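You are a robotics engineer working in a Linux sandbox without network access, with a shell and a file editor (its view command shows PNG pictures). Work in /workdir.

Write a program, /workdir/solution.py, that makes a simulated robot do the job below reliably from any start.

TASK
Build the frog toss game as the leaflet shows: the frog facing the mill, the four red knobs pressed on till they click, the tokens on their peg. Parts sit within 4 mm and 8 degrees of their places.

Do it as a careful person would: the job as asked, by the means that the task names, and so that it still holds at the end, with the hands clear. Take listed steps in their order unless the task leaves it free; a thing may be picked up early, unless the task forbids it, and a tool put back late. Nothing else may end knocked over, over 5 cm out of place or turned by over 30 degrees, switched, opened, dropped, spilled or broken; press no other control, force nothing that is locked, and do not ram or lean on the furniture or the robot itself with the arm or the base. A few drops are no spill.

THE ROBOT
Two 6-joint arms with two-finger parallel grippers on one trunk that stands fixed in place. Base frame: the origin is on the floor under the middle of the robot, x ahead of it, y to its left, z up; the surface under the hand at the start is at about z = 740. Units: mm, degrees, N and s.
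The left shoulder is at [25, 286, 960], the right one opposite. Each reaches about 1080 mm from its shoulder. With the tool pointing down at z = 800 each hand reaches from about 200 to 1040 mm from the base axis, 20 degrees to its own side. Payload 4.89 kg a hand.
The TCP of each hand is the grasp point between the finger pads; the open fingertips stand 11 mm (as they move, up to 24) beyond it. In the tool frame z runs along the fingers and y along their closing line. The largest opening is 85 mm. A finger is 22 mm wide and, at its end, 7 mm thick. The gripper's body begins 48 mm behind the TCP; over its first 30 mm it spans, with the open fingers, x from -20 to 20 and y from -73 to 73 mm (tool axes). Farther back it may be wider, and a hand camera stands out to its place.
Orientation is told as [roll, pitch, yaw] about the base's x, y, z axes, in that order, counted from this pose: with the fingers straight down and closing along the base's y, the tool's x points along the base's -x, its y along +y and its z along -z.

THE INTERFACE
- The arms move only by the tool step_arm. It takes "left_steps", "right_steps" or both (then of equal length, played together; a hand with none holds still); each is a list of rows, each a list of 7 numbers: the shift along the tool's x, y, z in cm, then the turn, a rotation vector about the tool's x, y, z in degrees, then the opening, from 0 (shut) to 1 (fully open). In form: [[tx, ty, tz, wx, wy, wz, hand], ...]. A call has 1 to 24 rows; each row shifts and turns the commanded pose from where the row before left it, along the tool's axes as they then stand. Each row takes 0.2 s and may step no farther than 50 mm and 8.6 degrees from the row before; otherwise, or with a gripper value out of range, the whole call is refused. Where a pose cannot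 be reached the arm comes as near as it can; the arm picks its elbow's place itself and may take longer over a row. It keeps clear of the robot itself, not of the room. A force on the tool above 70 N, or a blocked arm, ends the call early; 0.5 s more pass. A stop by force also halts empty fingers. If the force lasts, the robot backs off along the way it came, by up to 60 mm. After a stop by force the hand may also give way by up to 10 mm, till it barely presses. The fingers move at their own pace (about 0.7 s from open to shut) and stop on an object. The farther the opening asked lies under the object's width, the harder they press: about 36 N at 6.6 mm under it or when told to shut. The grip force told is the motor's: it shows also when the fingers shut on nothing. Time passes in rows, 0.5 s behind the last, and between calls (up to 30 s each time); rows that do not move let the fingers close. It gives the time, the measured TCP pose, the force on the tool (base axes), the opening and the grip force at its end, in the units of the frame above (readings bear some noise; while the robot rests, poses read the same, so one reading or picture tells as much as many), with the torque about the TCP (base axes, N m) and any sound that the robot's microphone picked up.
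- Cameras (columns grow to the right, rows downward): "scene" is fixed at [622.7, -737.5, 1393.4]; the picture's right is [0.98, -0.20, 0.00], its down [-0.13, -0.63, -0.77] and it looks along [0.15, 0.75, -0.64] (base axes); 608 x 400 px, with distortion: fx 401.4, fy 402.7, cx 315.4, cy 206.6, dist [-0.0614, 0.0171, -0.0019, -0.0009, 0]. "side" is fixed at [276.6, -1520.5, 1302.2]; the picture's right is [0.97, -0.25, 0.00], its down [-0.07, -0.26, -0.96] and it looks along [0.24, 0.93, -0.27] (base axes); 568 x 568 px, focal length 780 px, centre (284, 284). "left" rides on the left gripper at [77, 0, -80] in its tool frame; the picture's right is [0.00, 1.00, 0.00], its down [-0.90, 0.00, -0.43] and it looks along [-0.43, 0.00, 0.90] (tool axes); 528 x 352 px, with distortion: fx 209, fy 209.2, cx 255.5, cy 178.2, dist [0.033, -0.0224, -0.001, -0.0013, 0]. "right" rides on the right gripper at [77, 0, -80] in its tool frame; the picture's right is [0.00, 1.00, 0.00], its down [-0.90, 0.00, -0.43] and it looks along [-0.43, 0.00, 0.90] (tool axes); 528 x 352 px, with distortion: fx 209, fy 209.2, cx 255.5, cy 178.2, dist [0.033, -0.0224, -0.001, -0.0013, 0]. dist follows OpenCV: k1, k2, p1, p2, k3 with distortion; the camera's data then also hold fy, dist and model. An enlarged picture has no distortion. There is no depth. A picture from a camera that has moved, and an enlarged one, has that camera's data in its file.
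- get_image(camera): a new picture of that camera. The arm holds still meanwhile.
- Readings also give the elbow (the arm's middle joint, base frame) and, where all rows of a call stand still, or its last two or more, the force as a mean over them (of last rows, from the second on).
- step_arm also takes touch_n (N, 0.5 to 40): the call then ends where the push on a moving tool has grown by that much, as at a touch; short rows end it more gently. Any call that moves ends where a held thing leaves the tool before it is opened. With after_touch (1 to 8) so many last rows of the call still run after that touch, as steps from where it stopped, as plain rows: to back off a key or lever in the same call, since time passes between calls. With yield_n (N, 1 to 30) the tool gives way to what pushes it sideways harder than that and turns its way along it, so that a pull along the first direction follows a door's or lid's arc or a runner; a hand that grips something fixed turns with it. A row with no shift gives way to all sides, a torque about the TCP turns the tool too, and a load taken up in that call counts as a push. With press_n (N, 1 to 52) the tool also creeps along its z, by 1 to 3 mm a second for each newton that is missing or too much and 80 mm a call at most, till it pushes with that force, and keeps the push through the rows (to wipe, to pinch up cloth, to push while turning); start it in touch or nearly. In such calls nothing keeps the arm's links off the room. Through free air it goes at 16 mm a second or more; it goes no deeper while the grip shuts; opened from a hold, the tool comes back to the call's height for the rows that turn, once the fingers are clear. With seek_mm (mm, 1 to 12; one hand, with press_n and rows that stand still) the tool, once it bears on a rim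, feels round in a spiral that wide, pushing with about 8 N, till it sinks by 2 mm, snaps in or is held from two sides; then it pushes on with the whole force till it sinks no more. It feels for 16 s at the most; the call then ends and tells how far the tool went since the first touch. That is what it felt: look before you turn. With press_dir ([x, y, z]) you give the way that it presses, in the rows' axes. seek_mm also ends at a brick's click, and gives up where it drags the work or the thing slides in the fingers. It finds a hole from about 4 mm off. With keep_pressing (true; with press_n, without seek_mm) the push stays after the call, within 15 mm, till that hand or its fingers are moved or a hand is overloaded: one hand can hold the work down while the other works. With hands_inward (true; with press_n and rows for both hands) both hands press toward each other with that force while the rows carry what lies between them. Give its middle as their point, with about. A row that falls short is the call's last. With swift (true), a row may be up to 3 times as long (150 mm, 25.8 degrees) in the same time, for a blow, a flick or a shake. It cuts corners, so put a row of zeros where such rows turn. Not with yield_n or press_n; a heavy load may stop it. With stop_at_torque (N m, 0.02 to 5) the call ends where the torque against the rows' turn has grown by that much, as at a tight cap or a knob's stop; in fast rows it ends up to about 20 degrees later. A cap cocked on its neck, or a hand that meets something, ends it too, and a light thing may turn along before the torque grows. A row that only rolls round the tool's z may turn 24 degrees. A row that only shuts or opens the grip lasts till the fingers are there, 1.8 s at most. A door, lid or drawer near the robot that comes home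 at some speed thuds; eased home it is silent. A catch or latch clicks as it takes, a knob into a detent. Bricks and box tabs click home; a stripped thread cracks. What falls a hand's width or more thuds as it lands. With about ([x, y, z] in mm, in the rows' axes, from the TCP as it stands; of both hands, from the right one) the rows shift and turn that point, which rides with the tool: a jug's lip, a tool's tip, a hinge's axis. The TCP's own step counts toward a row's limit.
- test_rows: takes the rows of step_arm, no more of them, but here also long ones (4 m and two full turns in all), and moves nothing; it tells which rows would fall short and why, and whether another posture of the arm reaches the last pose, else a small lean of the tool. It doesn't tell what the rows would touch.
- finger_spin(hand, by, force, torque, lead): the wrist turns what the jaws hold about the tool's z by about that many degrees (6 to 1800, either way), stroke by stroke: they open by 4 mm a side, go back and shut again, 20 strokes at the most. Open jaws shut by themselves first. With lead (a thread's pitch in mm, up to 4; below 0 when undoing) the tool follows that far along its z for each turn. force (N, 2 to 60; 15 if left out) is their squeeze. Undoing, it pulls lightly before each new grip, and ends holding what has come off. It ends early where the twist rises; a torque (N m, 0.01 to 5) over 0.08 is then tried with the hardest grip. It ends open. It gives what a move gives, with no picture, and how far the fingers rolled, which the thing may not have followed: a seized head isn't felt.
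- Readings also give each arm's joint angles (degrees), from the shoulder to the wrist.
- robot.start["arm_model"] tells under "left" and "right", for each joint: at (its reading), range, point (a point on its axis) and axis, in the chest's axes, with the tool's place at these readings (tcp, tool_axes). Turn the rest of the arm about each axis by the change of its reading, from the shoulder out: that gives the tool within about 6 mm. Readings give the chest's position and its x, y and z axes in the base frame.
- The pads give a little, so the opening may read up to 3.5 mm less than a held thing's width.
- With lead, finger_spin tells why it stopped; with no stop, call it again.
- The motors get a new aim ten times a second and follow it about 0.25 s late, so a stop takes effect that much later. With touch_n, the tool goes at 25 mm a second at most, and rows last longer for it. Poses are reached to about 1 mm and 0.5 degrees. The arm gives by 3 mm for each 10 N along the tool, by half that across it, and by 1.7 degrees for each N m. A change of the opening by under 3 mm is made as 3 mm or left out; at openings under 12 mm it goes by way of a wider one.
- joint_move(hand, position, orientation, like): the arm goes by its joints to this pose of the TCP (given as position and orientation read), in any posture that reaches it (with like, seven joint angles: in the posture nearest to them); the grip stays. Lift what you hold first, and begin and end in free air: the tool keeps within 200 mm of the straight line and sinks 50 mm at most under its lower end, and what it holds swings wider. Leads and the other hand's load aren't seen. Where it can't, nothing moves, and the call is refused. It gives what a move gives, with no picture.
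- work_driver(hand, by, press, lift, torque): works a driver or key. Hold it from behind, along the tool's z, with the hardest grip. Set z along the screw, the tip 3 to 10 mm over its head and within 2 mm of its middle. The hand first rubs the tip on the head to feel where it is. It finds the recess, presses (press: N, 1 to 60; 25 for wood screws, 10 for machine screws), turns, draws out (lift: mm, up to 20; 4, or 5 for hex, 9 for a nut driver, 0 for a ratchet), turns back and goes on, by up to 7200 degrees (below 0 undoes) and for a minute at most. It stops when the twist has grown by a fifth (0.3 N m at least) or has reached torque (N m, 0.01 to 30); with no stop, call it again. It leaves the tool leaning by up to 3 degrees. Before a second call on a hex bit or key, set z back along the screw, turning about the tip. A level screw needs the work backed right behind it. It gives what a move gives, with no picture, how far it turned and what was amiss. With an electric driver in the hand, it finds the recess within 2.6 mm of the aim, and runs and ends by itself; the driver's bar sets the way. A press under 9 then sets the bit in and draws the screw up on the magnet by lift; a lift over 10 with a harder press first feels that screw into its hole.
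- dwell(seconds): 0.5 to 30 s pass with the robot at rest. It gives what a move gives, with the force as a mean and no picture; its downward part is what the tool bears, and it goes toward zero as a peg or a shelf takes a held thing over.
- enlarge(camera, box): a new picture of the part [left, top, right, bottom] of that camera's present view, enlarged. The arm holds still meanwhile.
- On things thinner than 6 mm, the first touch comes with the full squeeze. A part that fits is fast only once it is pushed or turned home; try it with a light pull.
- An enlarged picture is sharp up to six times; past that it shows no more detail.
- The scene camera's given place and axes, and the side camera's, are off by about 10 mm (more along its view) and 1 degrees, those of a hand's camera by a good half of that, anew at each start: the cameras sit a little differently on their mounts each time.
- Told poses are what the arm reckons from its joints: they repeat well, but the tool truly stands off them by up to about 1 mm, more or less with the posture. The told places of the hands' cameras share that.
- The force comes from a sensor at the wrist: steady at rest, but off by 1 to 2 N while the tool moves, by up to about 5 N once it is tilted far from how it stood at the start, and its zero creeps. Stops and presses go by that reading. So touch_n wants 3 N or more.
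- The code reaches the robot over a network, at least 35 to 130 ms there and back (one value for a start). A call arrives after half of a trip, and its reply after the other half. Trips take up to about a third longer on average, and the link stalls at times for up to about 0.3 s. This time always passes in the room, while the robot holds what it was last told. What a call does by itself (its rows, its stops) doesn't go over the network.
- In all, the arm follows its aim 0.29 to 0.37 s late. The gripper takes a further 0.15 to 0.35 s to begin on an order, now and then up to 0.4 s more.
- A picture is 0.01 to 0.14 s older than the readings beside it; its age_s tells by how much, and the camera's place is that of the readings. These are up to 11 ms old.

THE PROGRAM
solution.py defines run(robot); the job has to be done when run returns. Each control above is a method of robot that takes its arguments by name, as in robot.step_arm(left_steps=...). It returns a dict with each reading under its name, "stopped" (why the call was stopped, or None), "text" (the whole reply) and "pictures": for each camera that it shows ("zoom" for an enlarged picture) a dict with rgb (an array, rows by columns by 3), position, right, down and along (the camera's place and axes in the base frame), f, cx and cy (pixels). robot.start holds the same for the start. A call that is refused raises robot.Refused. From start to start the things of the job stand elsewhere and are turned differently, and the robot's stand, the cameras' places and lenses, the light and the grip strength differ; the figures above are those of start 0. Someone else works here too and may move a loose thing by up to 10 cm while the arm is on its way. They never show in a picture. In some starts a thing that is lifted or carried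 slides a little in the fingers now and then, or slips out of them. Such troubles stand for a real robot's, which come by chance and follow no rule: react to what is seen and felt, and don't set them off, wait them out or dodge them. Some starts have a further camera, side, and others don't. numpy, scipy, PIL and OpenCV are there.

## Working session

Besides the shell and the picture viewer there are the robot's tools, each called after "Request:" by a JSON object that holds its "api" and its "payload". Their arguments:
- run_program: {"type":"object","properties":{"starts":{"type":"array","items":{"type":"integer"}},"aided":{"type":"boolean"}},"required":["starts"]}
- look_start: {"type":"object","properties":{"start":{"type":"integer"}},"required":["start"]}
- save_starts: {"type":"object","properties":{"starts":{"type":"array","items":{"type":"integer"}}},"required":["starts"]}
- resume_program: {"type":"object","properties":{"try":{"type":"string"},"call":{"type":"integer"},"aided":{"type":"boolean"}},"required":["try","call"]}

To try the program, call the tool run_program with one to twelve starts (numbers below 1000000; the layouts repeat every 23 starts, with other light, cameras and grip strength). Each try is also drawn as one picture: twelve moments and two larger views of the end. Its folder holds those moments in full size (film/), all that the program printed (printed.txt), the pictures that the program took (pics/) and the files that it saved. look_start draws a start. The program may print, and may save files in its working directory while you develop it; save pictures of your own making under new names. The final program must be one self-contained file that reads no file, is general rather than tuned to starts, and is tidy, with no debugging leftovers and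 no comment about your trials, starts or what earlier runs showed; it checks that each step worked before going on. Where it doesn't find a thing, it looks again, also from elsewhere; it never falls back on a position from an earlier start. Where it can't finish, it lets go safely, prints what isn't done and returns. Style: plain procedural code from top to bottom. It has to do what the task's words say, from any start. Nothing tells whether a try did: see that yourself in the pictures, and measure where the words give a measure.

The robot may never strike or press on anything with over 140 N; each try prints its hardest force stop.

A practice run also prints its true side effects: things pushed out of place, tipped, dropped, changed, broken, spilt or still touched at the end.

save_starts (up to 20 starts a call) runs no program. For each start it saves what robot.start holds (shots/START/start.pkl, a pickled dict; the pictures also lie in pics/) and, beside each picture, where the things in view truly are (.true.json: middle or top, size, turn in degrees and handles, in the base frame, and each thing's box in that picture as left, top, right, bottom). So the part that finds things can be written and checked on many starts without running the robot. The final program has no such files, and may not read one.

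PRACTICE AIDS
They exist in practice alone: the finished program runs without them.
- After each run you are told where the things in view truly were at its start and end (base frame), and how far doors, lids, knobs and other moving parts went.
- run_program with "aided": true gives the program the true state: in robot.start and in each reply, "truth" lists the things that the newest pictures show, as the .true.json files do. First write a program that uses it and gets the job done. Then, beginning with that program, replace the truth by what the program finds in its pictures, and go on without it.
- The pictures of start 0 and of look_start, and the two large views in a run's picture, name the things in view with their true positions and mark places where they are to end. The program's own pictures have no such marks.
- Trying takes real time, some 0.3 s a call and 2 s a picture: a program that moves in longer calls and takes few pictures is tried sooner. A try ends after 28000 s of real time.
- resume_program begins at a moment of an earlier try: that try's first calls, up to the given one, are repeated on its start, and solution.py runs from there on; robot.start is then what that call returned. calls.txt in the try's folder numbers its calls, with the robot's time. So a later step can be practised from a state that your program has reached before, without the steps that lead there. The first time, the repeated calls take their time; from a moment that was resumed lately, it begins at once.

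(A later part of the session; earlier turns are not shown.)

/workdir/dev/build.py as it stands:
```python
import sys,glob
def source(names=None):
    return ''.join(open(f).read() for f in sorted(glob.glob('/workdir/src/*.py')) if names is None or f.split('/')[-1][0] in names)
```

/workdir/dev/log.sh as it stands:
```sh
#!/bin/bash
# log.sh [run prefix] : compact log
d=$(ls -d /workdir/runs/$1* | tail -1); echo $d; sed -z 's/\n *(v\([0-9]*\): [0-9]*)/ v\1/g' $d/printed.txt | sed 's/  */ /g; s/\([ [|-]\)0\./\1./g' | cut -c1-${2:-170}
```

Request:
{"api": "resume_program", "payload": {"try": "019_start27", "call": 328}}

```text
start 27: the program crashed; ended at 654 s after 290 calls; force stops 0; side effects: none; picture: runs/020_start27/film.png
truly, at the start (base frame, mm): green game cabinet middle [669.0, 139.0, 776.0], turned -161.0 degrees; long divider middle [866.0, 388.0, 767.0], turned -93.0 degrees; short divider middle [822.0, 390.0, 767.0], turned -93.0 degrees; cream game deck middle [643.0, 410.0, 763.0], turned 5.0 degrees; green back board middle [835.0, -155.0, 790.0], turned -90.0 degrees; brass frog middle [795.0, -370.0, 767.0], turned 96.0 degrees; black mill post middle [902.0, 177.0, 762.0], turned -40.0 degrees; blue bridge middle [520.0, -155.0, 768.0], turned -92.0 degrees; black mill post middle [908.0, -37.0, 762.0], turned -159.0 degrees; blue bridge middle [947.0, -217.0, 768.0], turned -167.0 degrees; red paddle mill middle [663.0, -335.0, 754.0], turned 24.0 degrees; brass token middle [573.0, -80.0, 769.0], turned -90.0 degrees; brass token middle [573.0, -155.0, 769.0], turned -90.0 degrees; brass token middle [573.0, -230.0, 769.0], turned -90.0 degrees; red corner knob middle [755.0, -270.0, 765.0], turned -46.0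 degrees; red corner knob middle [578.0, -302.0, 753.0], turned 70.0 degrees
truly, at the end (base frame, mm): green game cabinet middle [669.0, 140.0, 776.0], turned -161.0 degrees; long divider middle [866.0, 388.0, 767.0], turned -92.0 degrees; short divider middle [670.0, 140.0, 767.0], turned -71.0 degrees; cream game deck middle [643.0, 410.0, 763.0], turned 5.0 degrees; green back board middle [835.0, -155.0, 790.0], turned -90.0 degrees; brass frog middle [707.0, -138.0, 780.0], turned -174.0 degrees; black mill post middle [902.0, 177.0, 762.0], turned -40.0 degrees; blue bridge middle [520.0, -155.0, 768.0], turned -92.0 degrees; black mill post middle [908.0, -37.0, 762.0], turned -159.0 degrees; blue bridge middle [947.0, -217.0, 768.0], turned -167.0 degrees; red paddle mill middle [663.0, -335.0, 754.0], turned 24.0 degrees; brass token middle [573.0, -80.0, 769.0], turned -90.0 degrees; brass token middle [573.0, -155.0, 769.0], turned -90.0 degrees; brass token middle [573.0, -230.0, 769.0], turned -90.0 degrees; red corner knob middle [744.0, 261.0, 815.0], turned 70.0 degrees; red corner knob middle [536.0, 190.0, 815.0], turned 172.0 degrees
.00  0.00 -0.07]
         (v27: 5)
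   576 look [0.78 0.28] 1 part [ 0.11  0.10 -0.19 | 0.14 -1.08 -0.17] base [ 0.21 -0.33  0.00 | 0.00  0.00 -0.04]
         (v28: 5)
   578 look [0.75 0.26] 1 part [-0.36 -0.09  0.04 |-0.17  0.61 -0.26] base [-0.13  0.09  0.00 |-0.00  0.00  0.03]
         (v29: 5)
   580 lined [-0.15 -0.10 -0.02 | 0.05 -0.06 -0.15] foot 0.21
   582 entry True [ 0.55 -0.10  0.08 | 0.05 -0.06 -0.15] [0.6, -0.1, -0.1]
   584 look [0.75 0.29] 1 part [ 0.35  0.05  0.28 | 0.22 -0.76 -0.09] base [ 0.14 -0.37  0.00 | 0.00  0.00  0.01]
         (v30: 5)
   594 lined [-0.32  0.05  0.12 |-0.09 -0.01  0.04] foot 0.33
   596 entry True [ 0.63  0.12 -0.08 |-0.13 -0.10  0.05] [0.8, 0.0, 0.0]
   614 seek [ 0.62  0.12 -8.48 |-0.14 -0.10 -0.35] the right tool went since the first touch: [0.1, 0.3, -0.1]
   616 down False [ 0.76  0.24  2.43 |-0.27 -0.14  0.15] [-3.0, -5.3, 13.1]
   616 look [0.72 0.3 ] 1 part [-0.66 -0.18 -1.42 |-0.31  0.61 -0.00] base [-0.92  0.91 -0.00 |-0.00  0.00  0.07]
         (v31: 5)
   621 set knob attempt 1 [0.9  0.29] [-1.30  0.27  3.71 | 0.25  0.08  0.79]
         (v32: 5)
   627 knob touch [ 1.03  0.73  1.86 | 0.05  0.09  0.10] [0.2, -0.2, 0.6]
   629 pressed 15 [ 1.43  0.83  1.36 | 0.12 -0.19  0.10] [-1.5, -1.5, 14.7] 
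   SOUND 603 heard: snap
   631 pressed 30 [ 1.43  0.53  0.46 | 0.23 -0.60  0.10] [-4.6, -3.7, 29.4] heard: snap
   633 pressed 50 [ 1.53  0.53  0.26 | 0.50 -1.33  0.19] [-8.9, -6.2, 49.3] 
   634 up [ 1.53  0.33 -24.34 | 0.01  0.22 -0.30]
   634 knob [0.89 0.29] [ 1.06 -0.14  1.58 | 0.04 -0.43  0.77]
         (v33: 5)
--- call 610 frog cpu 13
   634 plan frog right cost 2.4 tilts 0 0
   643 hover frog right found 0.67 [-0.22  0.16 -0.07 |-0.49 -0.02 -0.88] open 64.6
         (v34: 1)
   648 down False [-0.13  0.24 -0.07 |-0.14  0.20 -0.17]
   650 shut gap 40.7 [0.1, -0.4, -0.1]
Traceback (most recent call last):
  File "solution.py", line 21, in run
    take(part,plan);set_in(plan.hand,inv(base.T)@plan.target)
                    ~~~~~~^^^^^^^^^^^^^^^^^^^^^^^^^^^^^^^^^^^
  File "<string>", line 1376, in set_in
  File "<string>", line 1174, in travel
<run_path>.Trouble: the right arm was stopped: stopped in row 11 (right hand): the held thing left the tool; the commanded pose is now the measured one
```

```bash
cd /workdir; dev/log.sh | head -150
```

```text
/workdir/runs/020_start27
--- call 328 knob cpu 1
 284 plan knob left cost 6.8 tilts 42 45
 293 hover knob left found .90 [-1.56 1.32 .25 |-1.41 -1.23 .06] open 42.6 v1
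 297 down False [ 1.07 -.14 .42 | .07 .08 -.35]
 299 shut gap 18.7 [1.1, 4.0, -2.7]
 311 watch True [722.5 221.9 925.1]
 311 look [.85 .36] 1 part [-.36 -.05 .89 | .14 -.23 .06] base [-.48 -.39 .00 | .00 .00 .04] v2
 313 look [.85 .36] 1 part [ .14 -.09 -.15 | .14 .06 .01] base [-.09 -.21 -.00 |-.00 -.00 .00] v3
 320 lined [ .17 .14 .08 | .07 -.17 .08] foot .24
 323 entry False [ .17 -.06 -5.12 | .07 -.17 .08] [-2.7, .1, -2.1]
 325 down True [ .22 -.08 2.68 | .03 -.23 .15] [-2.8, -.2, -.6]
 325 look [.85 .35] 1 part [ .04 .03 .07 |-.41 .22 -.32] base [ .23 .01 -.00 |-.00 -.00 -.01] v4
 329 set knob attempt 0 [.92 .35] [-.03 .07 3.07 | .05 .06 -1.19] v5
 341 knob touch [ .28 -.10 2.01 |-.22 .01 .10] [-.4, .0, 1.4]
 SOUND 367 heard: snap
 343 pressed 15 [ .48 .20 .81 |-.14 -.04 .10] [-3.8, .6, 14.6] heard: snap
 345 pressed 30 [ .68 .10 .61 |-.10 -.17 .00] [-7.5, 1.0, 29.6] 
 347 pressed 50 [ .98 .10 .41 | .01 -.58 -.00] [-12.2, 2.1, 49.5] 
 348 up [-.02 .30 -23.99 | .22 -.01 .00]
 348 knob [.88 .31] [-.23 -.15 2.39 |-.66 .20 -1.08] v6
--- call 375 knob cpu 3
 348 plan knob right cost 6.2 tilts 57 30
 358 hover knob right found .92 [-1.71 1.01 .16 | .62 .02 .20] open 42.6 v7
 361 down False [ .31 .09 .28 |-.08 .08 .00]
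 363 shut gap 18.7 [-1.1, 2.1, -.1]
 374 watch True [633.4 90.2 886.3]
 374 look [.73 .44] 1 part [ .05 .31 -.96 |-.31 1.55 -.11] base [ 1.38 2.38 -.00 | .00 -.00 -.14] v8
 376 look [.75 .45] 1 part [-.42 -.11 .18 |-.19 -.12 .21] base [-.09 .38 -.00 | .00 .00 -.01] v9
 390 lined [ .40 -.22 .22 | .00 -.07 -.26] foot .50
 392 entry True [ .38 -.26 2.20 |-.09 -.03 -.26] [1.3, -1.2, -.4]
 395 look [.75 .45] 1 part [-.30 .00 -.25 | .06 .33 -.09] base [ .19 -.02 -.00 | .00 .00 .01] v10
 408 lined [ .23 .15 .57 |-.11 -.22 -.28] foot .32
 409 entry True [ .05 .09 2.42 |-.25 -.05 -.22] [.7, -.9, .0]
 414 seek [-1.48 -1.50 -6.17 | .03 -.38 -.33] the right tool went since the first touch: [-1.6, -1.5, -9.0] / stopped in row 3 (right hand): it sank and bears again, or i
 415 down True [-1.46 -1.20 4.08 | .21 -.47 -.23] [.5, -1.6, -2.2]
 415 look [.72 .48] 1 part [ .76 .03 -.48 | .07 7.71 -.16] base [-.16 .18 -.00 | .00 .00 -.07] v11
 419 set knob attempt 1 [.93 .45] [ 3.05 2.63 4.43 | .29 -.28 -1.30] v12
 430 knob touch [ .25 .14 2.31 | .26 -.15 .10] [.1, -.5, .2]
 SOUND 435 heard: snap
 432 pressed 15 [ .75 .64 .81 | .21 -.24 .10] [-2.7, -2.2, 14.2] heard: snap
 434 pressed 30 [ .85 .74 .71 | .25 -.37 .10] [-4.4, -3.6, 28.7] 
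 435 pressed 50 [ .95 .94 .51 | .15 -.55 .10] [-8.8, -6.2, 49.4] 
 437 up [-.65 .44 -23.99 |-.01 -.22 .10]
 437 knob [.92 .37] [-1.67 -1.57 3.19 | .50 -.36 -1.22] v13
--- call 443 knob cpu 6
 437 plan knob right cost 1.9 tilts 1 0
 446 hover knob right found .86 [-.29 -.07 .17 | .58 .42 .32] open 26.6 v14
 450 down False [ .20 .58 .12 |-.03 .03 -.07]
 452 shut gap 18.7 [.0, .1, -.2]
 462 watch True [583.6 270.5 809. ]
 462 look [.89 .34] 1 part [ .50 .14 -.30 | .33 2.15 .03] base [ 3.26 -.13 -.00 |-.00 -.00 .04] v15
 464 look [.84 .35] 1 part [ .20 .44 -.39 | .39 -1.10 .17] base [-.36 -.18 .00 |-.00 -.00 -.03] v16
 467 lined [-.04 -.12 .17 |-.01 .02 .21] foot .16
 468 entry True [-.04 -.02 1.97 |-.01 .02 .21] [.5, -.2, .1]
 471 look [.85 .35] 1 part [-.36 .04 .40 | .10 1.01 .18] base [ .31 .48 .00 |-.00 -.00 .03] v17
 486 lined [ .31 -.12 -.21 | .06 .16 .02] foot .33
 487 entry True [ .21 -.12 1.69 | .06 .16 .02] [.1, -.3, .0]
 496 seek [-2.07 -.28 -6.50 | .12 .28 -1.18] the right tool went since the first touch: [-2.1, -.5, -8.3] / stopped in row 3 (right hand): it sank and bears again, or is 
 497 down True [-2.07 -.28 4.50 | .12 .28 -1.18] [.5, .0, .4]
 497 look [.85 .33] 1 part [-.10 -.05 -1.65 |-.73 12.14 .16] base [-.70 -.35 -.00 |-.00 -.00 .06] v18
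 501 look [.91 .31] 1 part [-.26 .20 -.24 | .06 -.10 .19] base [-1.20 -.61 -.00 |-.00 -.00 .00] v19
 503 look [.88 .32] 1 part [-.07 .11 .42 |-.01 .21 .14] base [-.20 .23 .00 |-.00 -.00 .05] v20
 515 lined [-.05 .22 .48 | .09 .01 .01] foot .22
 516 entry True [-.25 .22 .58 | .09 .01 .01] [-.2, -.6, -.8]
 519 look [.9 .33] 1 part [-.25 .05 .18 | .29 .80 -.01] base [ .16 -.08 -.00 |-.00 -.00 -.01] v21
 523 lined [ .07 -.05 .66 | .04 -.11 .01] foot .09
 524 entry True [-.47 .24 .66 | .00 -.02 .01] [-.7, -.3, -.2]
 528 seek [-1.23 .19 -8.14 | .10 -.30 -.09] the right tool went since the first touch: [-.9, .0, -8.9] / stopped in row 3 (right hand): it sank and bears again, or is hel
 529 down True [-1.23 .39 2.86 | .10 -.30 -.09] [-.4, -.7, .9]
 529 look [.86 .34] 1 part [ .29 -.31 -.82 |-.21 2.19 .06] base [ .43 -.24 -.00 |-.00 -.00 .03] v22
 533 set knob attempt 3 [.94 .32] [ 1.73 -.60 3.54 | .11 -.41 -1.99] v23
 539 knob touch [ .28 -.30 2.26 | .32 -.02 .20] [.2, -.3, .3]
 541 pressed 15 [ .38 .20 1.76 | .37 -.21 .20] [-1.1, -2.1, 15.3] 
 SOUND 530 heard: snap
 543 pressed 30 [ .48 .50 .46 | .34 -.12 .10] [-5.4, -5.3, 29.3] heard: snap
 545 pressed 50 [ .58 .90 .36 | .49 -.28 .10] [-8.9, -9.7, 49.1] 
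 546 up [-.02 .40 -24.24 |-.07 -.12 .10]
 546 knob [.93 .32] [-1.44 -.35 1.77 | .15 -.31 -1.70] v24
--- call 536 knob cpu 11
 546 plan knob right cost 1.9 tilts 2 15
 556 hover knob right found .74 [-.42 .07 .21 | .42 .90 -1.56] open 30.6 v25
 560 down False [-.01 -.24 .19 | .03 .05 .23]
 561 shut gap 18.7 [.1, -.2, .1]
 571 watch True [851. 172.1 858. ]
 571 look [.78 .27] 1 part [-1.29 .03 .43 |-2.44 -13.12 .16] base [-2.08 -.03 -.00 |-.00 -.00 -.15] v26
 573 look [.76 .29] 1 part [ .73 -.08 -.37 | .76 -3.12 -.16] base [-.58 .34 -.00 | .00 .00 -.07] v27
 576 look [.78 .28] 1 part [ .11 .10 -.19 | .14 -1.08 -.17] base [ .21 -.33 .00 | .00 .00 -.04] v28
 578 look [.75 .26] 1 part [-.36 -.09 .04 |-.17 .61 -.26] base [-.13 .09 .00 |-.00 .00 .03] v29
 580 lined [-.15 -.10 -.02 | .05 -.06 -.15] foot .21
 582 entry True [ .55 -.10 .08 | .05 -.06 -.15] [.6, -.1, -.1]
 584 look [.75 .29] 1 part [ .35 .05 .28 | .22 -.76 -.09] base [ .14 -.37 .00 | .00 .00 .01] v30
 594 lined [-.32 .05 .12 |-.09 -.01 .04] foot .33
 596 entry True [ .63 .12 -.08 |-.13 -.10 .05] [.8, .0, .0]
 614 seek [ .62 .12 -8.48 |-.14 -.10 -.35] the right tool went since the first touch: [.1, .3, -.1]
 616 down False [ .76 .24 2.43 |-.27 -.14 .15] [-3.0, -5.3, 13.1]
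 616 look [.72 .3 ] 1 part [-.66 -.18 -1.42 |-.31 .61 -.00] base [-.92 .91 -.00 |-.00 .00 .07] v31
 621 set knob attempt 1 [.9 .29] [-1.30 .27 3.71 | .25 .08 .79] v32
 627 knob touch [ 1.03 .73 1.86 | .05 .09 .10] [.2, -.2, .6]
 629 pressed 15 [ 1.43 .83 1.36 | .12 -.19 .10] [-1.5, -1.5, 14.7] 
 SOUND 603 heard: snap
 631 pressed 30 [ 1.43 .53 .46 | .23 -.60 .10] [-4.6, -3.7, 29.4] heard: snap
 633 pressed 50 [ 1.53 .53 .26 | .50 -1.33 .19] [-8.9, -6.2, 49.3] 
 634 up [ 1.53 .33 -24.34 | .01 .22 -.30]
 634 knob [.89 .29] [ 1.06 -.14 1.58 | .04 -.43 .77] v33
--- call 610 frog cpu 13
 634 plan frog right cost 2.4 tilts 0 0
 643 hover frog right found .67 [-.22 .16 -.07 |-.49 -.02 -.88] open 64.6 v34
 648 down False [-.13 .24 -.07 |-.14 .20 -.17]
 650 shut gap 40.7 [.1, -.4, -.1]
Traceback (most recent call last):
 File "solution.py", line 21, in run
 take(part,plan);set_in(plan.hand,inv(base.T)@plan.target)
 ~~~~~~^^^^^^^^^^^^^^^^^^^^^^^^^^^^^^^^^^^
 File "<string>", line 1376, in set_in
 File "<string>", line 1174, in travel
<run_path>.Trouble: the right arm was stopped: stopped in row 11 (right hand): the held thing left the tool; the commanded pose is now the measured one
```

```bash
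cd /workdir; wc -l runs/019*/calls.txt runs/020*/calls.txt; for n in 101 104 107 110 112 200 203 206 210 327 328 329; do paste <(sed -n ${n}p runs/019*/calls.txt) <(sed -n ${n}p runs/020*/calls.txt); done | cut -c1-200; python -c "
import cv2;i=cv2.imread('runs/020_start27/film.png');print(i.shape);cv2.imwrite('m.png',cv2.resize(i,None,fx=.8,fy=.8,interpolation=cv2.INTER_AREA))"
```

```text
  375 runs/019_start27/calls.txt
  618 runs/020_start27/calls.txt
  993 total
101 68.6 s step_arm	101 68.6 s step_arm
104 72.5 s enlarge	104 72.5 s enlarge
107 78.2 s step_arm	107 78.2 s step_arm
110 87.7 s step_arm	110 87.5 s step_arm
112 87.9 s enlarge	112 87.7 s enlarge
200 176.1 s step_arm	200 172.1 s step_arm
203 181.3 s enlarge	203 177.3 s enlarge
206 181.7 s enlarge	206 177.7 s enlarge
210 189.5 s step_arm	210 185.8 s step_arm
327 282.6 s enlarge	327 283.7 s enlarge
328 282.7 s enlarge	328 283.8 s enlarge
329 287.2 s step_arm	329 288.4 s step_arm
(1000, 1280, 3)
```

View /workdir/m.png

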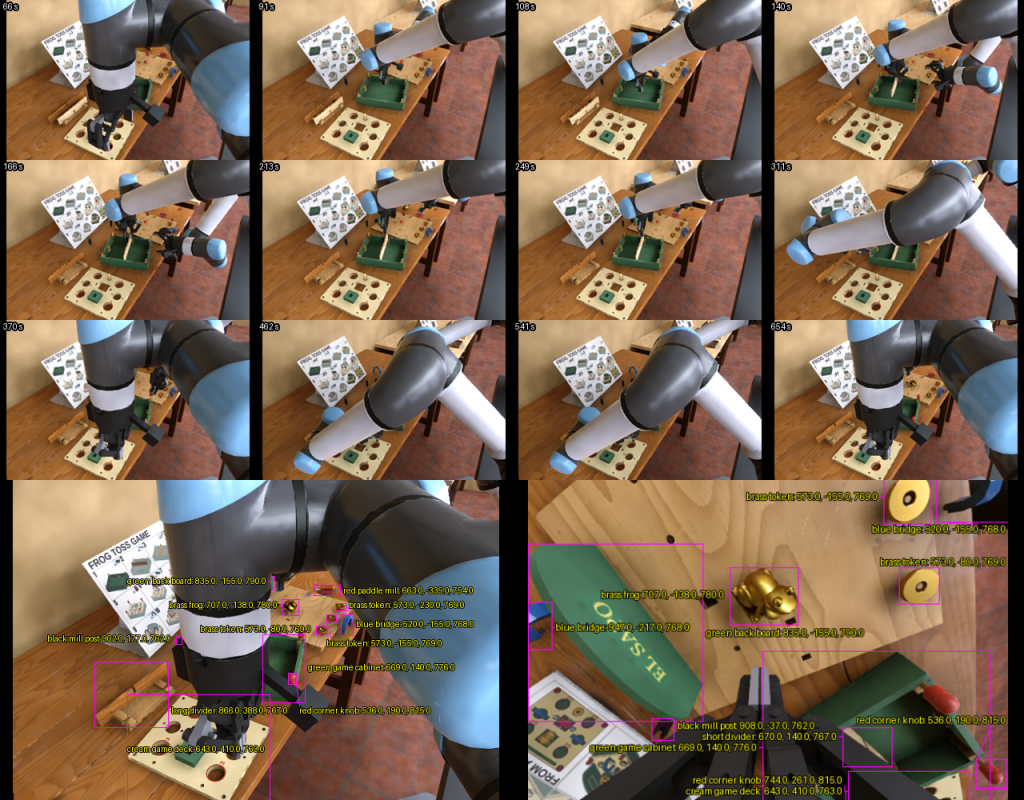

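```bash
cd /workdir
cat dev/p1.py; cat dev/d7.py; cat dev/all.sh
```

```text
from common import *
import build; exec(build.source('abcdefg'))
print({k:len(grips(k).T) for k in PINCHES})
for s in eval(sys.argv[1]):
    world.things=[new_thing(*w) for w in pickle.load(open('W%d.pkl'%s,'rb'))];t0=time.time();out=[]
    for kind in SEATS:
        seats=list(SEATS[kind])
        if kind=='deck':
            c=base_of(kind);seats=[min(seats,key=lambda S:norm(point(c.T@S,(0,88,0))-middle_of(all_of('back board')[0])))]
        for part in all_of(kind):
            opts=seats[:1] if kind=='token' else seats
            T=np.vstack([base_of(kind).T@S@SYMMETRIES[kind] for S in opts])
            p=plan_move(part,T)
            if p is None:
                pk=[pick_costs(h,part)[0].min() for h in HANDS]
                out.append('%s:NONE(pick %.1f %.1f at %s tilt %.0f)'%(kind,*pk,middle_of(part).round()[:2],angle(part.T[:3,2],Z)));k=0
            else:
                k=int(np.argmin([norm((base_of(kind).T@S)[:3,3]-p.target[:3,3]) for S in opts]))
                out.append('%s%s%.0f/%.0f:%.1f'%(kind[:2],p.hand[0].upper(),angle((p.source@p.grip)[:3,2],-Z),angle((p.target@p.grip)[:3,2],-Z),p.cost))
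            part.T=base_of(kind).T@seats.pop(k)
    print('L%d'%(s%23),'%.0fs'%(time.time()-t0),' '.join(out),flush=True)
from common import *
import build; exec(build.source('abcdef'))
V=len(sys.argv)>2
for s in eval(sys.argv[1]):
    L=load(s,globals());TR=truth(s);world.things=[];world.logs=[];world.notes=[];t0=time.time()
    find_everything(L)
    print('start',s,'L%d'%(s%23),'%.0fs'%(time.time()-t0),'missing',[k for k in COUNTS if missing(k)]+[k for k in('leaflet','tray') if not all_of(k)],'weakest',sorted((round(float(max(r[1] for r in l)),2),t.kind) for p,t,l in world.logs if t)[:2],'rejected',sum(t is None for p,t,l in world.logs),max([round(float(r[1]),2) for p,t,l in world.logs if t is None for r in l],default=0))
    if V: print(world.notes)
    for t in world.things:
        c=[q for q in TR if q['kind']==t.kind]
        if not c: continue
        q=min(c,key=lambda q:norm(middle_of(t)-q['centre']));d=norm(middle_of(t)-q['centre']);tilt=angle(t.T[:3,2],Z);P=carry(t.T,t.model.corners)
        bad=(d>2 or (abs(tilt-q['tilt'])>4 and t.kind!='mill')) and not(t.kind=='knob' and d>15)
        if V or bad: print('    %-12s'%t.kind,middle_of(t).round(1),'d %.1f tilt %.0f/%s yaw %.0f/%s low %.1f'%(d,tilt,q['tilt'],heading(t.T[:3,0]),q['yaw'],P[:,2].min()),'<<<' if bad else '')
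    for place,t,log in world.logs:
        if V: print('      try',place,t and t.kind,[(r[3].kind[0],round(float(r[1]),2),round(float(r[2]),2)) for r in log])
    pickle.dump([(t.kind,t.T) for t in world.things],open('W%d.pkl'%s,'wb'))
export OMP_NUM_THREADS=1 OPENBLAS_NUM_THREADS=1
python d7.py "(36,37,38,39,40,42,44,45,48,57,23)" > o1.txt 2>&1 &
python d7.py "range(24,35)" > o2.txt 2>&1; wait; cat o1.txt o2.txt | cut -c1-170 | sed 's/    */ /g'
```

```bash
cd /workdir; ls; ls src dev bak; wc -l src/*.py
```

```text
bak
dev
m.png
m2.png
pics
runs
shots
solution.py
src
start0
tab.py
bak:
src_a

dev:
L6.pkl
L6.pkl.m
L7.pkl
L7.pkl.m
L8.pkl
L8.pkl.m
S13.pkl
S23.pkl
S24.pkl
S25.pkl
S26.pkl
S27.pkl
S28.pkl
S29.pkl
S30.pkl
S31.pkl
S32.pkl
S33.pkl
S34.pkl
S36.pkl
S37.pkl
S38.pkl
S39.pkl
S40.pkl
S42.pkl
S44.pkl
S45.pkl
S48.pkl
S57.pkl
W23.pkl
W24.pkl
W25.pkl
W26.pkl
W27.pkl
W28.pkl
W29.pkl
W30.pkl
W31.pkl
W32.pkl
W33.pkl
W34.pkl
W36.pkl
W37.pkl
W38.pkl
W39.pkl
W40.pkl
W42.pkl
W44.pkl
W45.pkl
W48.pkl
W57.pkl
__pycache__
a.png
all.sh
b.png
ba.py
build.py
c.png
c1.py
c2.py
c3.py
c4.py
c5.py
c6.py
c7.py
c8.py
common.py
d1.py
d2.py
d3.py
d4.py
d5.py
d6.py
d7.py
d8.py
d9.py
f1.py
f2.py
f3.py
harness.py
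kin.py
lib0.py
log.sh
m1.py
m2.py
m3.py
metro.py
o1.txt
o2.txt
p1.py
q1.py
sheet.py
sol_main.py
t1.py
t2.py
tab.py
v.py

src:
a_base.py
b_parts.py
c_arm.py
d_eye.py
e_fit.py
f_find.py
g_plan.py
h_act.py
  184 src/a_base.py
  143 src/b_parts.py
  115 src/c_arm.py
  124 src/d_eye.py
  135 src/e_fit.py
  285 src/f_find.py
  148 src/g_plan.py
  301 src/h_act.py
 1435 total
```

```bash
cd /workdir; cat src/a_base.py src/b_parts.py
```

```text
"""Builds the frog toss game: finds each part with the hand cameras, turns it upright and sets it in."""
import functools
import itertools
from types import SimpleNamespace

import cv2
import numpy as np
from scipy import ndimage
from scipy.spatial import ConvexHull, cKDTree
from scipy.spatial.transform import Rotation

X, Y, Z = np.eye(3)
BOTH = (-1, 1)
HANDS = ("left", "right")
OTHER = {"left": "right", "right": "left"}
TABLE, TRAY = 740.0, 756.0

world = SimpleNamespace()


class Trouble(Exception):
    """A step did not work out."""


# ---------------------------------------------------------------- poses (4 x 4, mm and degrees)

def norm(v):
    return np.linalg.norm(v, axis=-1)


def unit(v):
    return np.asarray(v, float) / np.maximum(norm(v), 1e-12)[..., None]


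def turn(vector):
    return Rotation.from_rotvec(np.array(vector, float), degrees=True).as_matrix()


def turn_of(R):
    return Rotation.from_matrix(R).as_rotvec(degrees=True)


def pose(place=(0, 0, 0), axes=np.eye(3)):
    place, axes = np.asarray(place, float), np.asarray(axes, float)
    T = np.zeros(np.broadcast_shapes(place.shape[:-1], axes.shape[:-2]) + (4, 4))
    T[..., :3, :3], T[..., :3, 3], T[..., 3, 3] = axes, place, 1
    return T


def spun(degrees, axis=Z):
    return pose(axes=turn(np.multiply.outer(degrees, axis)))


def inv(T):
    return np.linalg.inv(T)


def carry(T, points):
    return np.asarray(points, float) @ np.swapaxes(T[..., :3, :3], -1, -2) + T[..., None, :3, 3]


def point(T, place):
    return T[..., :3, :3] @ np.asarray(place, float) + T[..., :3, 3]


def shifted(T, by):
    return pose(T[..., :3, 3] + by, T[..., :3, :3])


def turned_about(T, vector, centre):
    R = turn(vector)
    return pose(centre + R @ (T[:3, 3] - centre), R @ T[:3, :3])


def angle(a, b):
    return np.degrees(np.arccos(np.clip((unit(a) * unit(b)).sum(-1), -1, 1)))


def heading(v):
    return np.degrees(np.arctan2(v[1], v[0]))


def turn_onto(a, b):
    """The least turn, as a rotation vector, that brings direction a onto b."""
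    return unit(np.cross(a, b) + 1e-9 * np.cross(a, (0.3, 0.5, 0.8))) * angle(a, b)[..., None]


def grid(*values):
    return np.array(list(itertools.product(*map(np.atleast_1d, values))), float)


# ---------------------------------------------------------------- shapes, made of convex solids

def box(x, y, z):
    """Each argument is a range, or a width that lies evenly about zero."""
    return grid(*[s if np.ndim(s) else (-s / 2, s / 2) for s in (x, y, z)])


def circle(radius, z, at=(0, 0), sides=24):
    a = np.arange(sides) * 2 * np.pi / sides
    return np.c_[at[0] + radius * np.cos(a), at[1] + radius * np.sin(a), np.full(sides, float(z))]


def rectangle(width, depth, z, at=(0, 0)):
    return box(width, depth, (z,))[[0, 1, 3, 2]] + (*at, 0)


def lathe(profile, at=(0, 0), sides=24):
    return np.vstack([circle(radius, z, at, sides) for radius, z in profile])


def plate(outline, y):
    """An outline in the x-z plane, drawn out over a thickness in y."""
    return np.array([(x, side * y / 2, z) for x, z in outline for side in BOTH], float)


def egg(centre, radii, pitch=0.0):
    ball = lathe([(np.sin(a), np.cos(a)) for a in np.radians(np.arange(11.25, 180, 22.5))], sides=16)
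    return (ball * radii * 1.013) @ turn(X * pitch).T + centre


def bounded(planes):
    return SimpleNamespace(planes=np.vstack(planes), starts=np.cumsum([0] + [len(p) for p in planes[:-1]]))


def shape(solids, holes=(), step=1.0):
    """Planes and edge samples of convex solids. A hole or a marking is (rim, outward normal of its face)."""
    planes, rough, edges = [], [], []
    few = unit(np.delete(grid(*[(-1, 0, 1)] * 3), 13, 0))
    for corners in solids:
        hull = ConvexHull(corners)
        planes.append(hull.equations[np.unique(hull.equations.round(5) + 0.0, axis=0, return_index=True)[1]])
        rough.append(planes[-1] if len(planes[-1]) < 36 else np.c_[few, -(corners @ few.T).max(0)])
        normals = hull.equations[:, :3]
        for i, k in itertools.product(range(len(normals)), range(3)):
            j = hull.neighbors[i, k]
            if i < j and normals[i] @ normals[j] < 0.99999:
                sharp = normals[i] @ normals[j] < 0.82 and len(planes[-1]) < 90
                edges.append((*corners[np.delete(hull.simplices[i], k)], normals[i], normals[j], (sharp, 0, 0)))
    for rim, normal in holes:
        edges += [(a, b, normal, normal, (1, 1, 0)) for a, b in zip(rim, np.roll(rim, 1, 0))]
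    a, b, n1, n2, flags = np.array(edges).transpose(1, 0, 2)
    count = np.maximum(1, np.round(norm(b - a) / step)).astype(int)
    i = np.repeat(np.arange(len(a)), count)
    at = a[i] + np.concatenate([(np.arange(n) + 0.5) / n for n in count])[:, None] * (b - a)[i]
    model = bounded(planes)
    bare = [distance_to(model, at + 0.15 * n - 0.15 * unit(m - (n * m).sum(1)[:, None] * n)) > 0.05
            for n, m in ((n1[i], n2[i]), (n2[i], n1[i]))]
    keep = bare[0] & bare[1] | (flags[i, 1] > 0)
    model.at, i = at[keep], i[keep]
    model.along, model.n1, model.n2, model.sharp = ((b - a) / count[:, None])[i], n1[i], n2[i], flags[i, 0] > 0
    model.rough, model.solids, model.corners = bounded(rough), solids, np.vstack(solids)
    model.low, model.high = model.corners.min(0), model.corners.max(0)
    model.middle = (model.low + model.high) / 2
    model.radius = norm(model.corners - model.middle).max()
    model.dots = spread(np.vstack([model.corners, model.at]), 110)
    return model


def spread(points, count):
    """So many of the points, as far apart as may be."""
    chosen, gaps = [], norm(points - points.mean(0))
    for _ in range(count):
        chosen.append(points[gaps.argmax()])
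        gaps = np.minimum(gaps if len(chosen) > 1 else np.inf, norm(points - chosen[-1]))
    return np.array(chosen)


def distance_to(model, points):
    """How far points lie outside a shape (negative inside); near corners it tells a little less."""
    parts = [np.maximum.reduceat(some @ model.planes[:, :3].T + model.planes[:, 3], model.starts, axis=1).min(1)
             for some in np.array_split(points, len(points) // 2000 + 1)]
    return np.concatenate(parts)


def hidden_by(model, points, eye, grow):
    """Which points the shape, grown by so much, hides from the eye (all in the shape's frame)."""
    normals, offsets = model.planes[:, :3], model.planes[:, 3] - grow
    here, there = points @ normals.T + offsets, normals @ eye + offsets
    with np.errstate(divide="ignore", invalid="ignore"):
        t = here / (here - there)
    enter = np.maximum.reduceat(np.where(here > 0, np.where(there > 0, 2, t), 0), model.starts, axis=1)
    leave = np.minimum.reduceat(np.where((here <= 0) & (there > 0), t, 1), model.starts, axis=1)
    return (enter < leave).any(1)


# ---------------------------------------------------------------- the parts (origin at the bottom centre)

CORNERS = grid((-110, 110), (-90, 90))


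def cabinet_shape():
    solids = [box(240, 200, (0, 8))]
    for s in BOTH:
        solids += [box(240, (s * 90, s * 100), (8, 50)), box((s * 110, s * 120), 180, (8, 50))]
        for u in BOTH:
            guide = plate([(u * 3.3, 8), (u * 9.3, 8), (u * 9.3, 43), (u * 5.3, 43), (u * 3.3, 40)], 7)
            solids += [guide + (0, s * 86.5, 0), guide[:, [1, 0, 2]] + (s * 106.5, 0, 0),
                       box((s * 100, s * 110), (u * 80, u * 90), (8, 50)),
                       lathe([(4, 50), (4, 71), (3, 73)], (s * 110, u * 90))]
    return shape(solids, step=2)


def divider_shape(length, bridge):
    ends = [plate([(s * length / 2, 2), (s * (length / 2 - 2), 0), (s * 3.35, 0), (s * 3.35, 38), (s * length / 2, 38)], 6)
            for s in BOTH]
    return shape(ends + [box(6.7, 6, bridge)], step=1.5)


def deck_shape():
    solids = [box(240, 200, (0, 12)), box(48, (18, 62), (12, 30)),
              lathe([(11, 12), (11, 16)], (0, -75)), lathe([(4, 16), (4, 44), (3, 46)], (0, -75))]
    rims = [rectangle(50, 40, 12, (0, -24)), rectangle(12.6, 16.8, 30, (0, 40))]
    rims += [circle(4.4, 12, at) for at in CORNERS]
    for s in BOTH:
        rims += [circle(3.8, 12, (s * 60, 88)), circle(3.3, 12, (s * 55, -6)), circle(3.3, 12, (s * 105, -6)),
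                 rectangle(6.6, 10.6, 12, (s * 37, -24)), circle(17.5, 12, (s * 80, -6), 48),
                 circle(20.5, 12, (s * 70, 52), 48), circle(20.5, 12, (s * 58, -66), 48)]
    return shape(solids, [(rim, Z) for rim in rims], step=1.5)


def knob_shape():
    dome = [(9, 12), (9.5, 15.5), (9.3, 17.8), (8.4, 20.5), (6.6, 22.8), (3.9, 24.4), (1, 25)]
    return shape([lathe([(9, 0), (9, 12)]), lathe(dome)], [(circle(4.4, 0), -Z)])


def frog_shape():
    solids = [box(12, 16, (0, 12)), box(40, 38, (12, 15)), egg((0, 4.3, 28), (15.85, 18.5, 13.1), -27.6),
              egg((0, -8.7, 44.8), (15.25, 14.55, 5.1), -33.8), egg((0, -11.7, 33.5), (15.4, 13.75, 4.3), 9.8)]
    for s in BOTH:
        solids += [egg((s * 8, -6.7, 50.25), (3.9, 3.9, 3.9)), egg((s * 14.4, 8.1, 22.15), (6.05, 11.4, 8)),
                   egg((s * 13.8, -11.1, 22.5), (3.2, 3.2, 9.9), -27.7)]
    return shape(solids)


def board_shape():
    top = [(90 * np.cos(a), 61 + 30 * np.sin(a)) for a in np.radians(np.arange(0, 181, 15))]
    pins = [lathe([(3.5, 0), (3.5, 11)], (s * 60, 0)) for s in BOTH]
    return shape([plate([(-90, 11), (90, 11)] + top, 8)] + pins, step=1.5)


def post_shape():
    cheeks = [plate([(s * 3, 34), (s * 8, 34), (s * 8, 44), (s * 5, 44), (s * 3, 40)], 12)[:, [1, 0, 2]] for s in BOTH]
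    return shape([box(6, 10, (0, 11)), box(12, 16, (11, 34))] + cheeks)


def mill_shape():
    rounds = [lathe([(2.5, -46), (2.5, 46)])] + [lathe([(5, s * 26.5), (5, s * 29.5)]) for s in BOTH]
    return shape([r[:, [2, 0, 1]] for r in rounds] + [carry(spun(s * 45, X), box(42, 36, 2.7)) for s in BOTH])


def arch(radii, degrees):
    return [(r * np.cos(a), 27 + r * np.sin(a)) for r in radii for a in np.radians(degrees)]


def bridge_shape():
    solids = [plate(arch((21, 29), (a, a + 22.5)), 14) for a in np.arange(0, 180, 22.5)]
    for s in BOTH:
        solids += [box((s * 21, s * 29), 14, (11, 27)), lathe([(3, 0), (3, 11)], (s * 25, 0))]
    return shape(solids)


def token_shape():
    return shape([lathe([(16, 0), (16, 7)], sides=32)], [(circle(5.3, 7), Z), (circle(5.3, 0), -Z)])


def tray_shape():
    pegs = [lathe(profile, (x, -262), 12) for x in (-75, 0, 75) for profile in ([(9, 16), (9, 26)], [(4, 26), (4, 36)])]
    rims = [circle(3.3, 16, (x, -70)) for x in (-113, -63, 63, 113)] + [rectangle(12.6, 16.6, 16, (0, -70))]
    rims += [rectangle(6.6, 10.6, 16, (x, -140)) for x in (-110, -60)]
    return shape([box(270, (-290, 30), (0, 16))] + pegs, [(rim, Z) for rim in rims], step=2)


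def rack_shape():
    blocks = [box((s * 52, s * 68), y, (8, 22)) for s in BOTH for y in ((-36, -25.5), 37, (25.5, 36))]
    return shape([box(140, 76, (0, 8))] + blocks, step=2)


def leaflet_shape():
    return shape([carry(spun(-30, X), box(420, (0, 2), (0, 297))) + Z * 4.7, box(416, (6, 170), (0, 3))], step=3)


SHAPES = {"cabinet": cabinet_shape(), "long divider": divider_shape(219, (0, 18.5)), "short divider": divider_shape(179, (19.5, 38)),
          "deck": deck_shape(), "knob": knob_shape(), "frog": frog_shape(), "back board": board_shape(), "post": post_shape(),
          "mill": mill_shape(), "bridge": bridge_shape(), "token": token_shape(),
          "tray": tray_shape(), "rack": rack_shape(), "leaflet": leaflet_shape()}


HOLDS = {"tray": [("back board", (0, 0, 5))] + [("token", (x, -262, 26)) for x in (-75, 0, 75)],
         "full rack": [("long divider", (0, 22, 8)), ("short divider", (0, -22, 8))]}
SHAPES["full rack"] = shape(SHAPES["rack"].solids + [solid + place for kind, place in HOLDS["full rack"] for solid in SHAPES[kind].solids],
                            step=2)
COLOURS = {"back board": "green", "frog": "brass", "token": "brass", "mill": "red", "knob": "red", "bridge": "blue", "post": "black"}
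COUNTS = {"cabinet": 1, "long divider": 1, "short divider": 1, "deck": 1, "back board": 1, "token": 3, "frog": 1, "mill": 1,
          "knob": 4, "bridge": 2, "post": 2}
HALF_TURN, ANY_TURN = spun(np.array([0, 180])), spun(np.arange(0, 360, 15))
SYMMETRIES = {"knob": ANY_TURN, "token": np.vstack([ANY_TURN, pose(Z * 7) @ spun(180, X) @ ANY_TURN]),
              "mill": (HALF_TURN[:, None] @ spun(np.arange(0, 360, 90), X)).reshape(-1, 4, 4),
              "frog": HALF_TURN[:1], "back board": HALF_TURN[:1], "deck": HALF_TURN[:1],
              "post": HALF_TURN, "bridge": HALF_TURN, "long divider": HALF_TURN, "short divider": HALF_TURN}


@functools.cache
def bulk(kind):
    """Points scattered in and around a part, and how far outside it each lies."""
    model = SHAPES[kind]
    points = np.random.default_rng(0).uniform(model.low - 6, model.high + 6, (40000, 3))
    return points, distance_to(model.rough, points)


@functools.cache
def resting_poses(kind):
    """The ways in which a part can rest on a level surface at height zero, with its centre of mass over the origin."""
    points, depth = bulk(kind)
    centre, faces = points[depth < 0].mean(0), ConvexHull(SHAPES[kind].corners).equations
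    heights = -(faces @ (*centre, 1))
    downs, poses = [], []
    for down, height in sorted(zip(faces[:, :3], heights), key=lambda face: face[1]):
        balanced = (faces @ (*(centre + height * down), 1)).max() < 0.01
        if balanced and all(angle(SYMMETRIES[kind][:, :3, :3] @ down, other).min() > 10 for other in downs):
            downs.append(down)
            poses.append(pose(Z * height, turn(turn_onto(down, -Z))) @ pose(-centre))
    return np.array(poses)


def new_thing(kind, T):
    return SimpleNamespace(name=object(), kind=kind, model=SHAPES[kind], T=T, found=1.0, placed=False)
```

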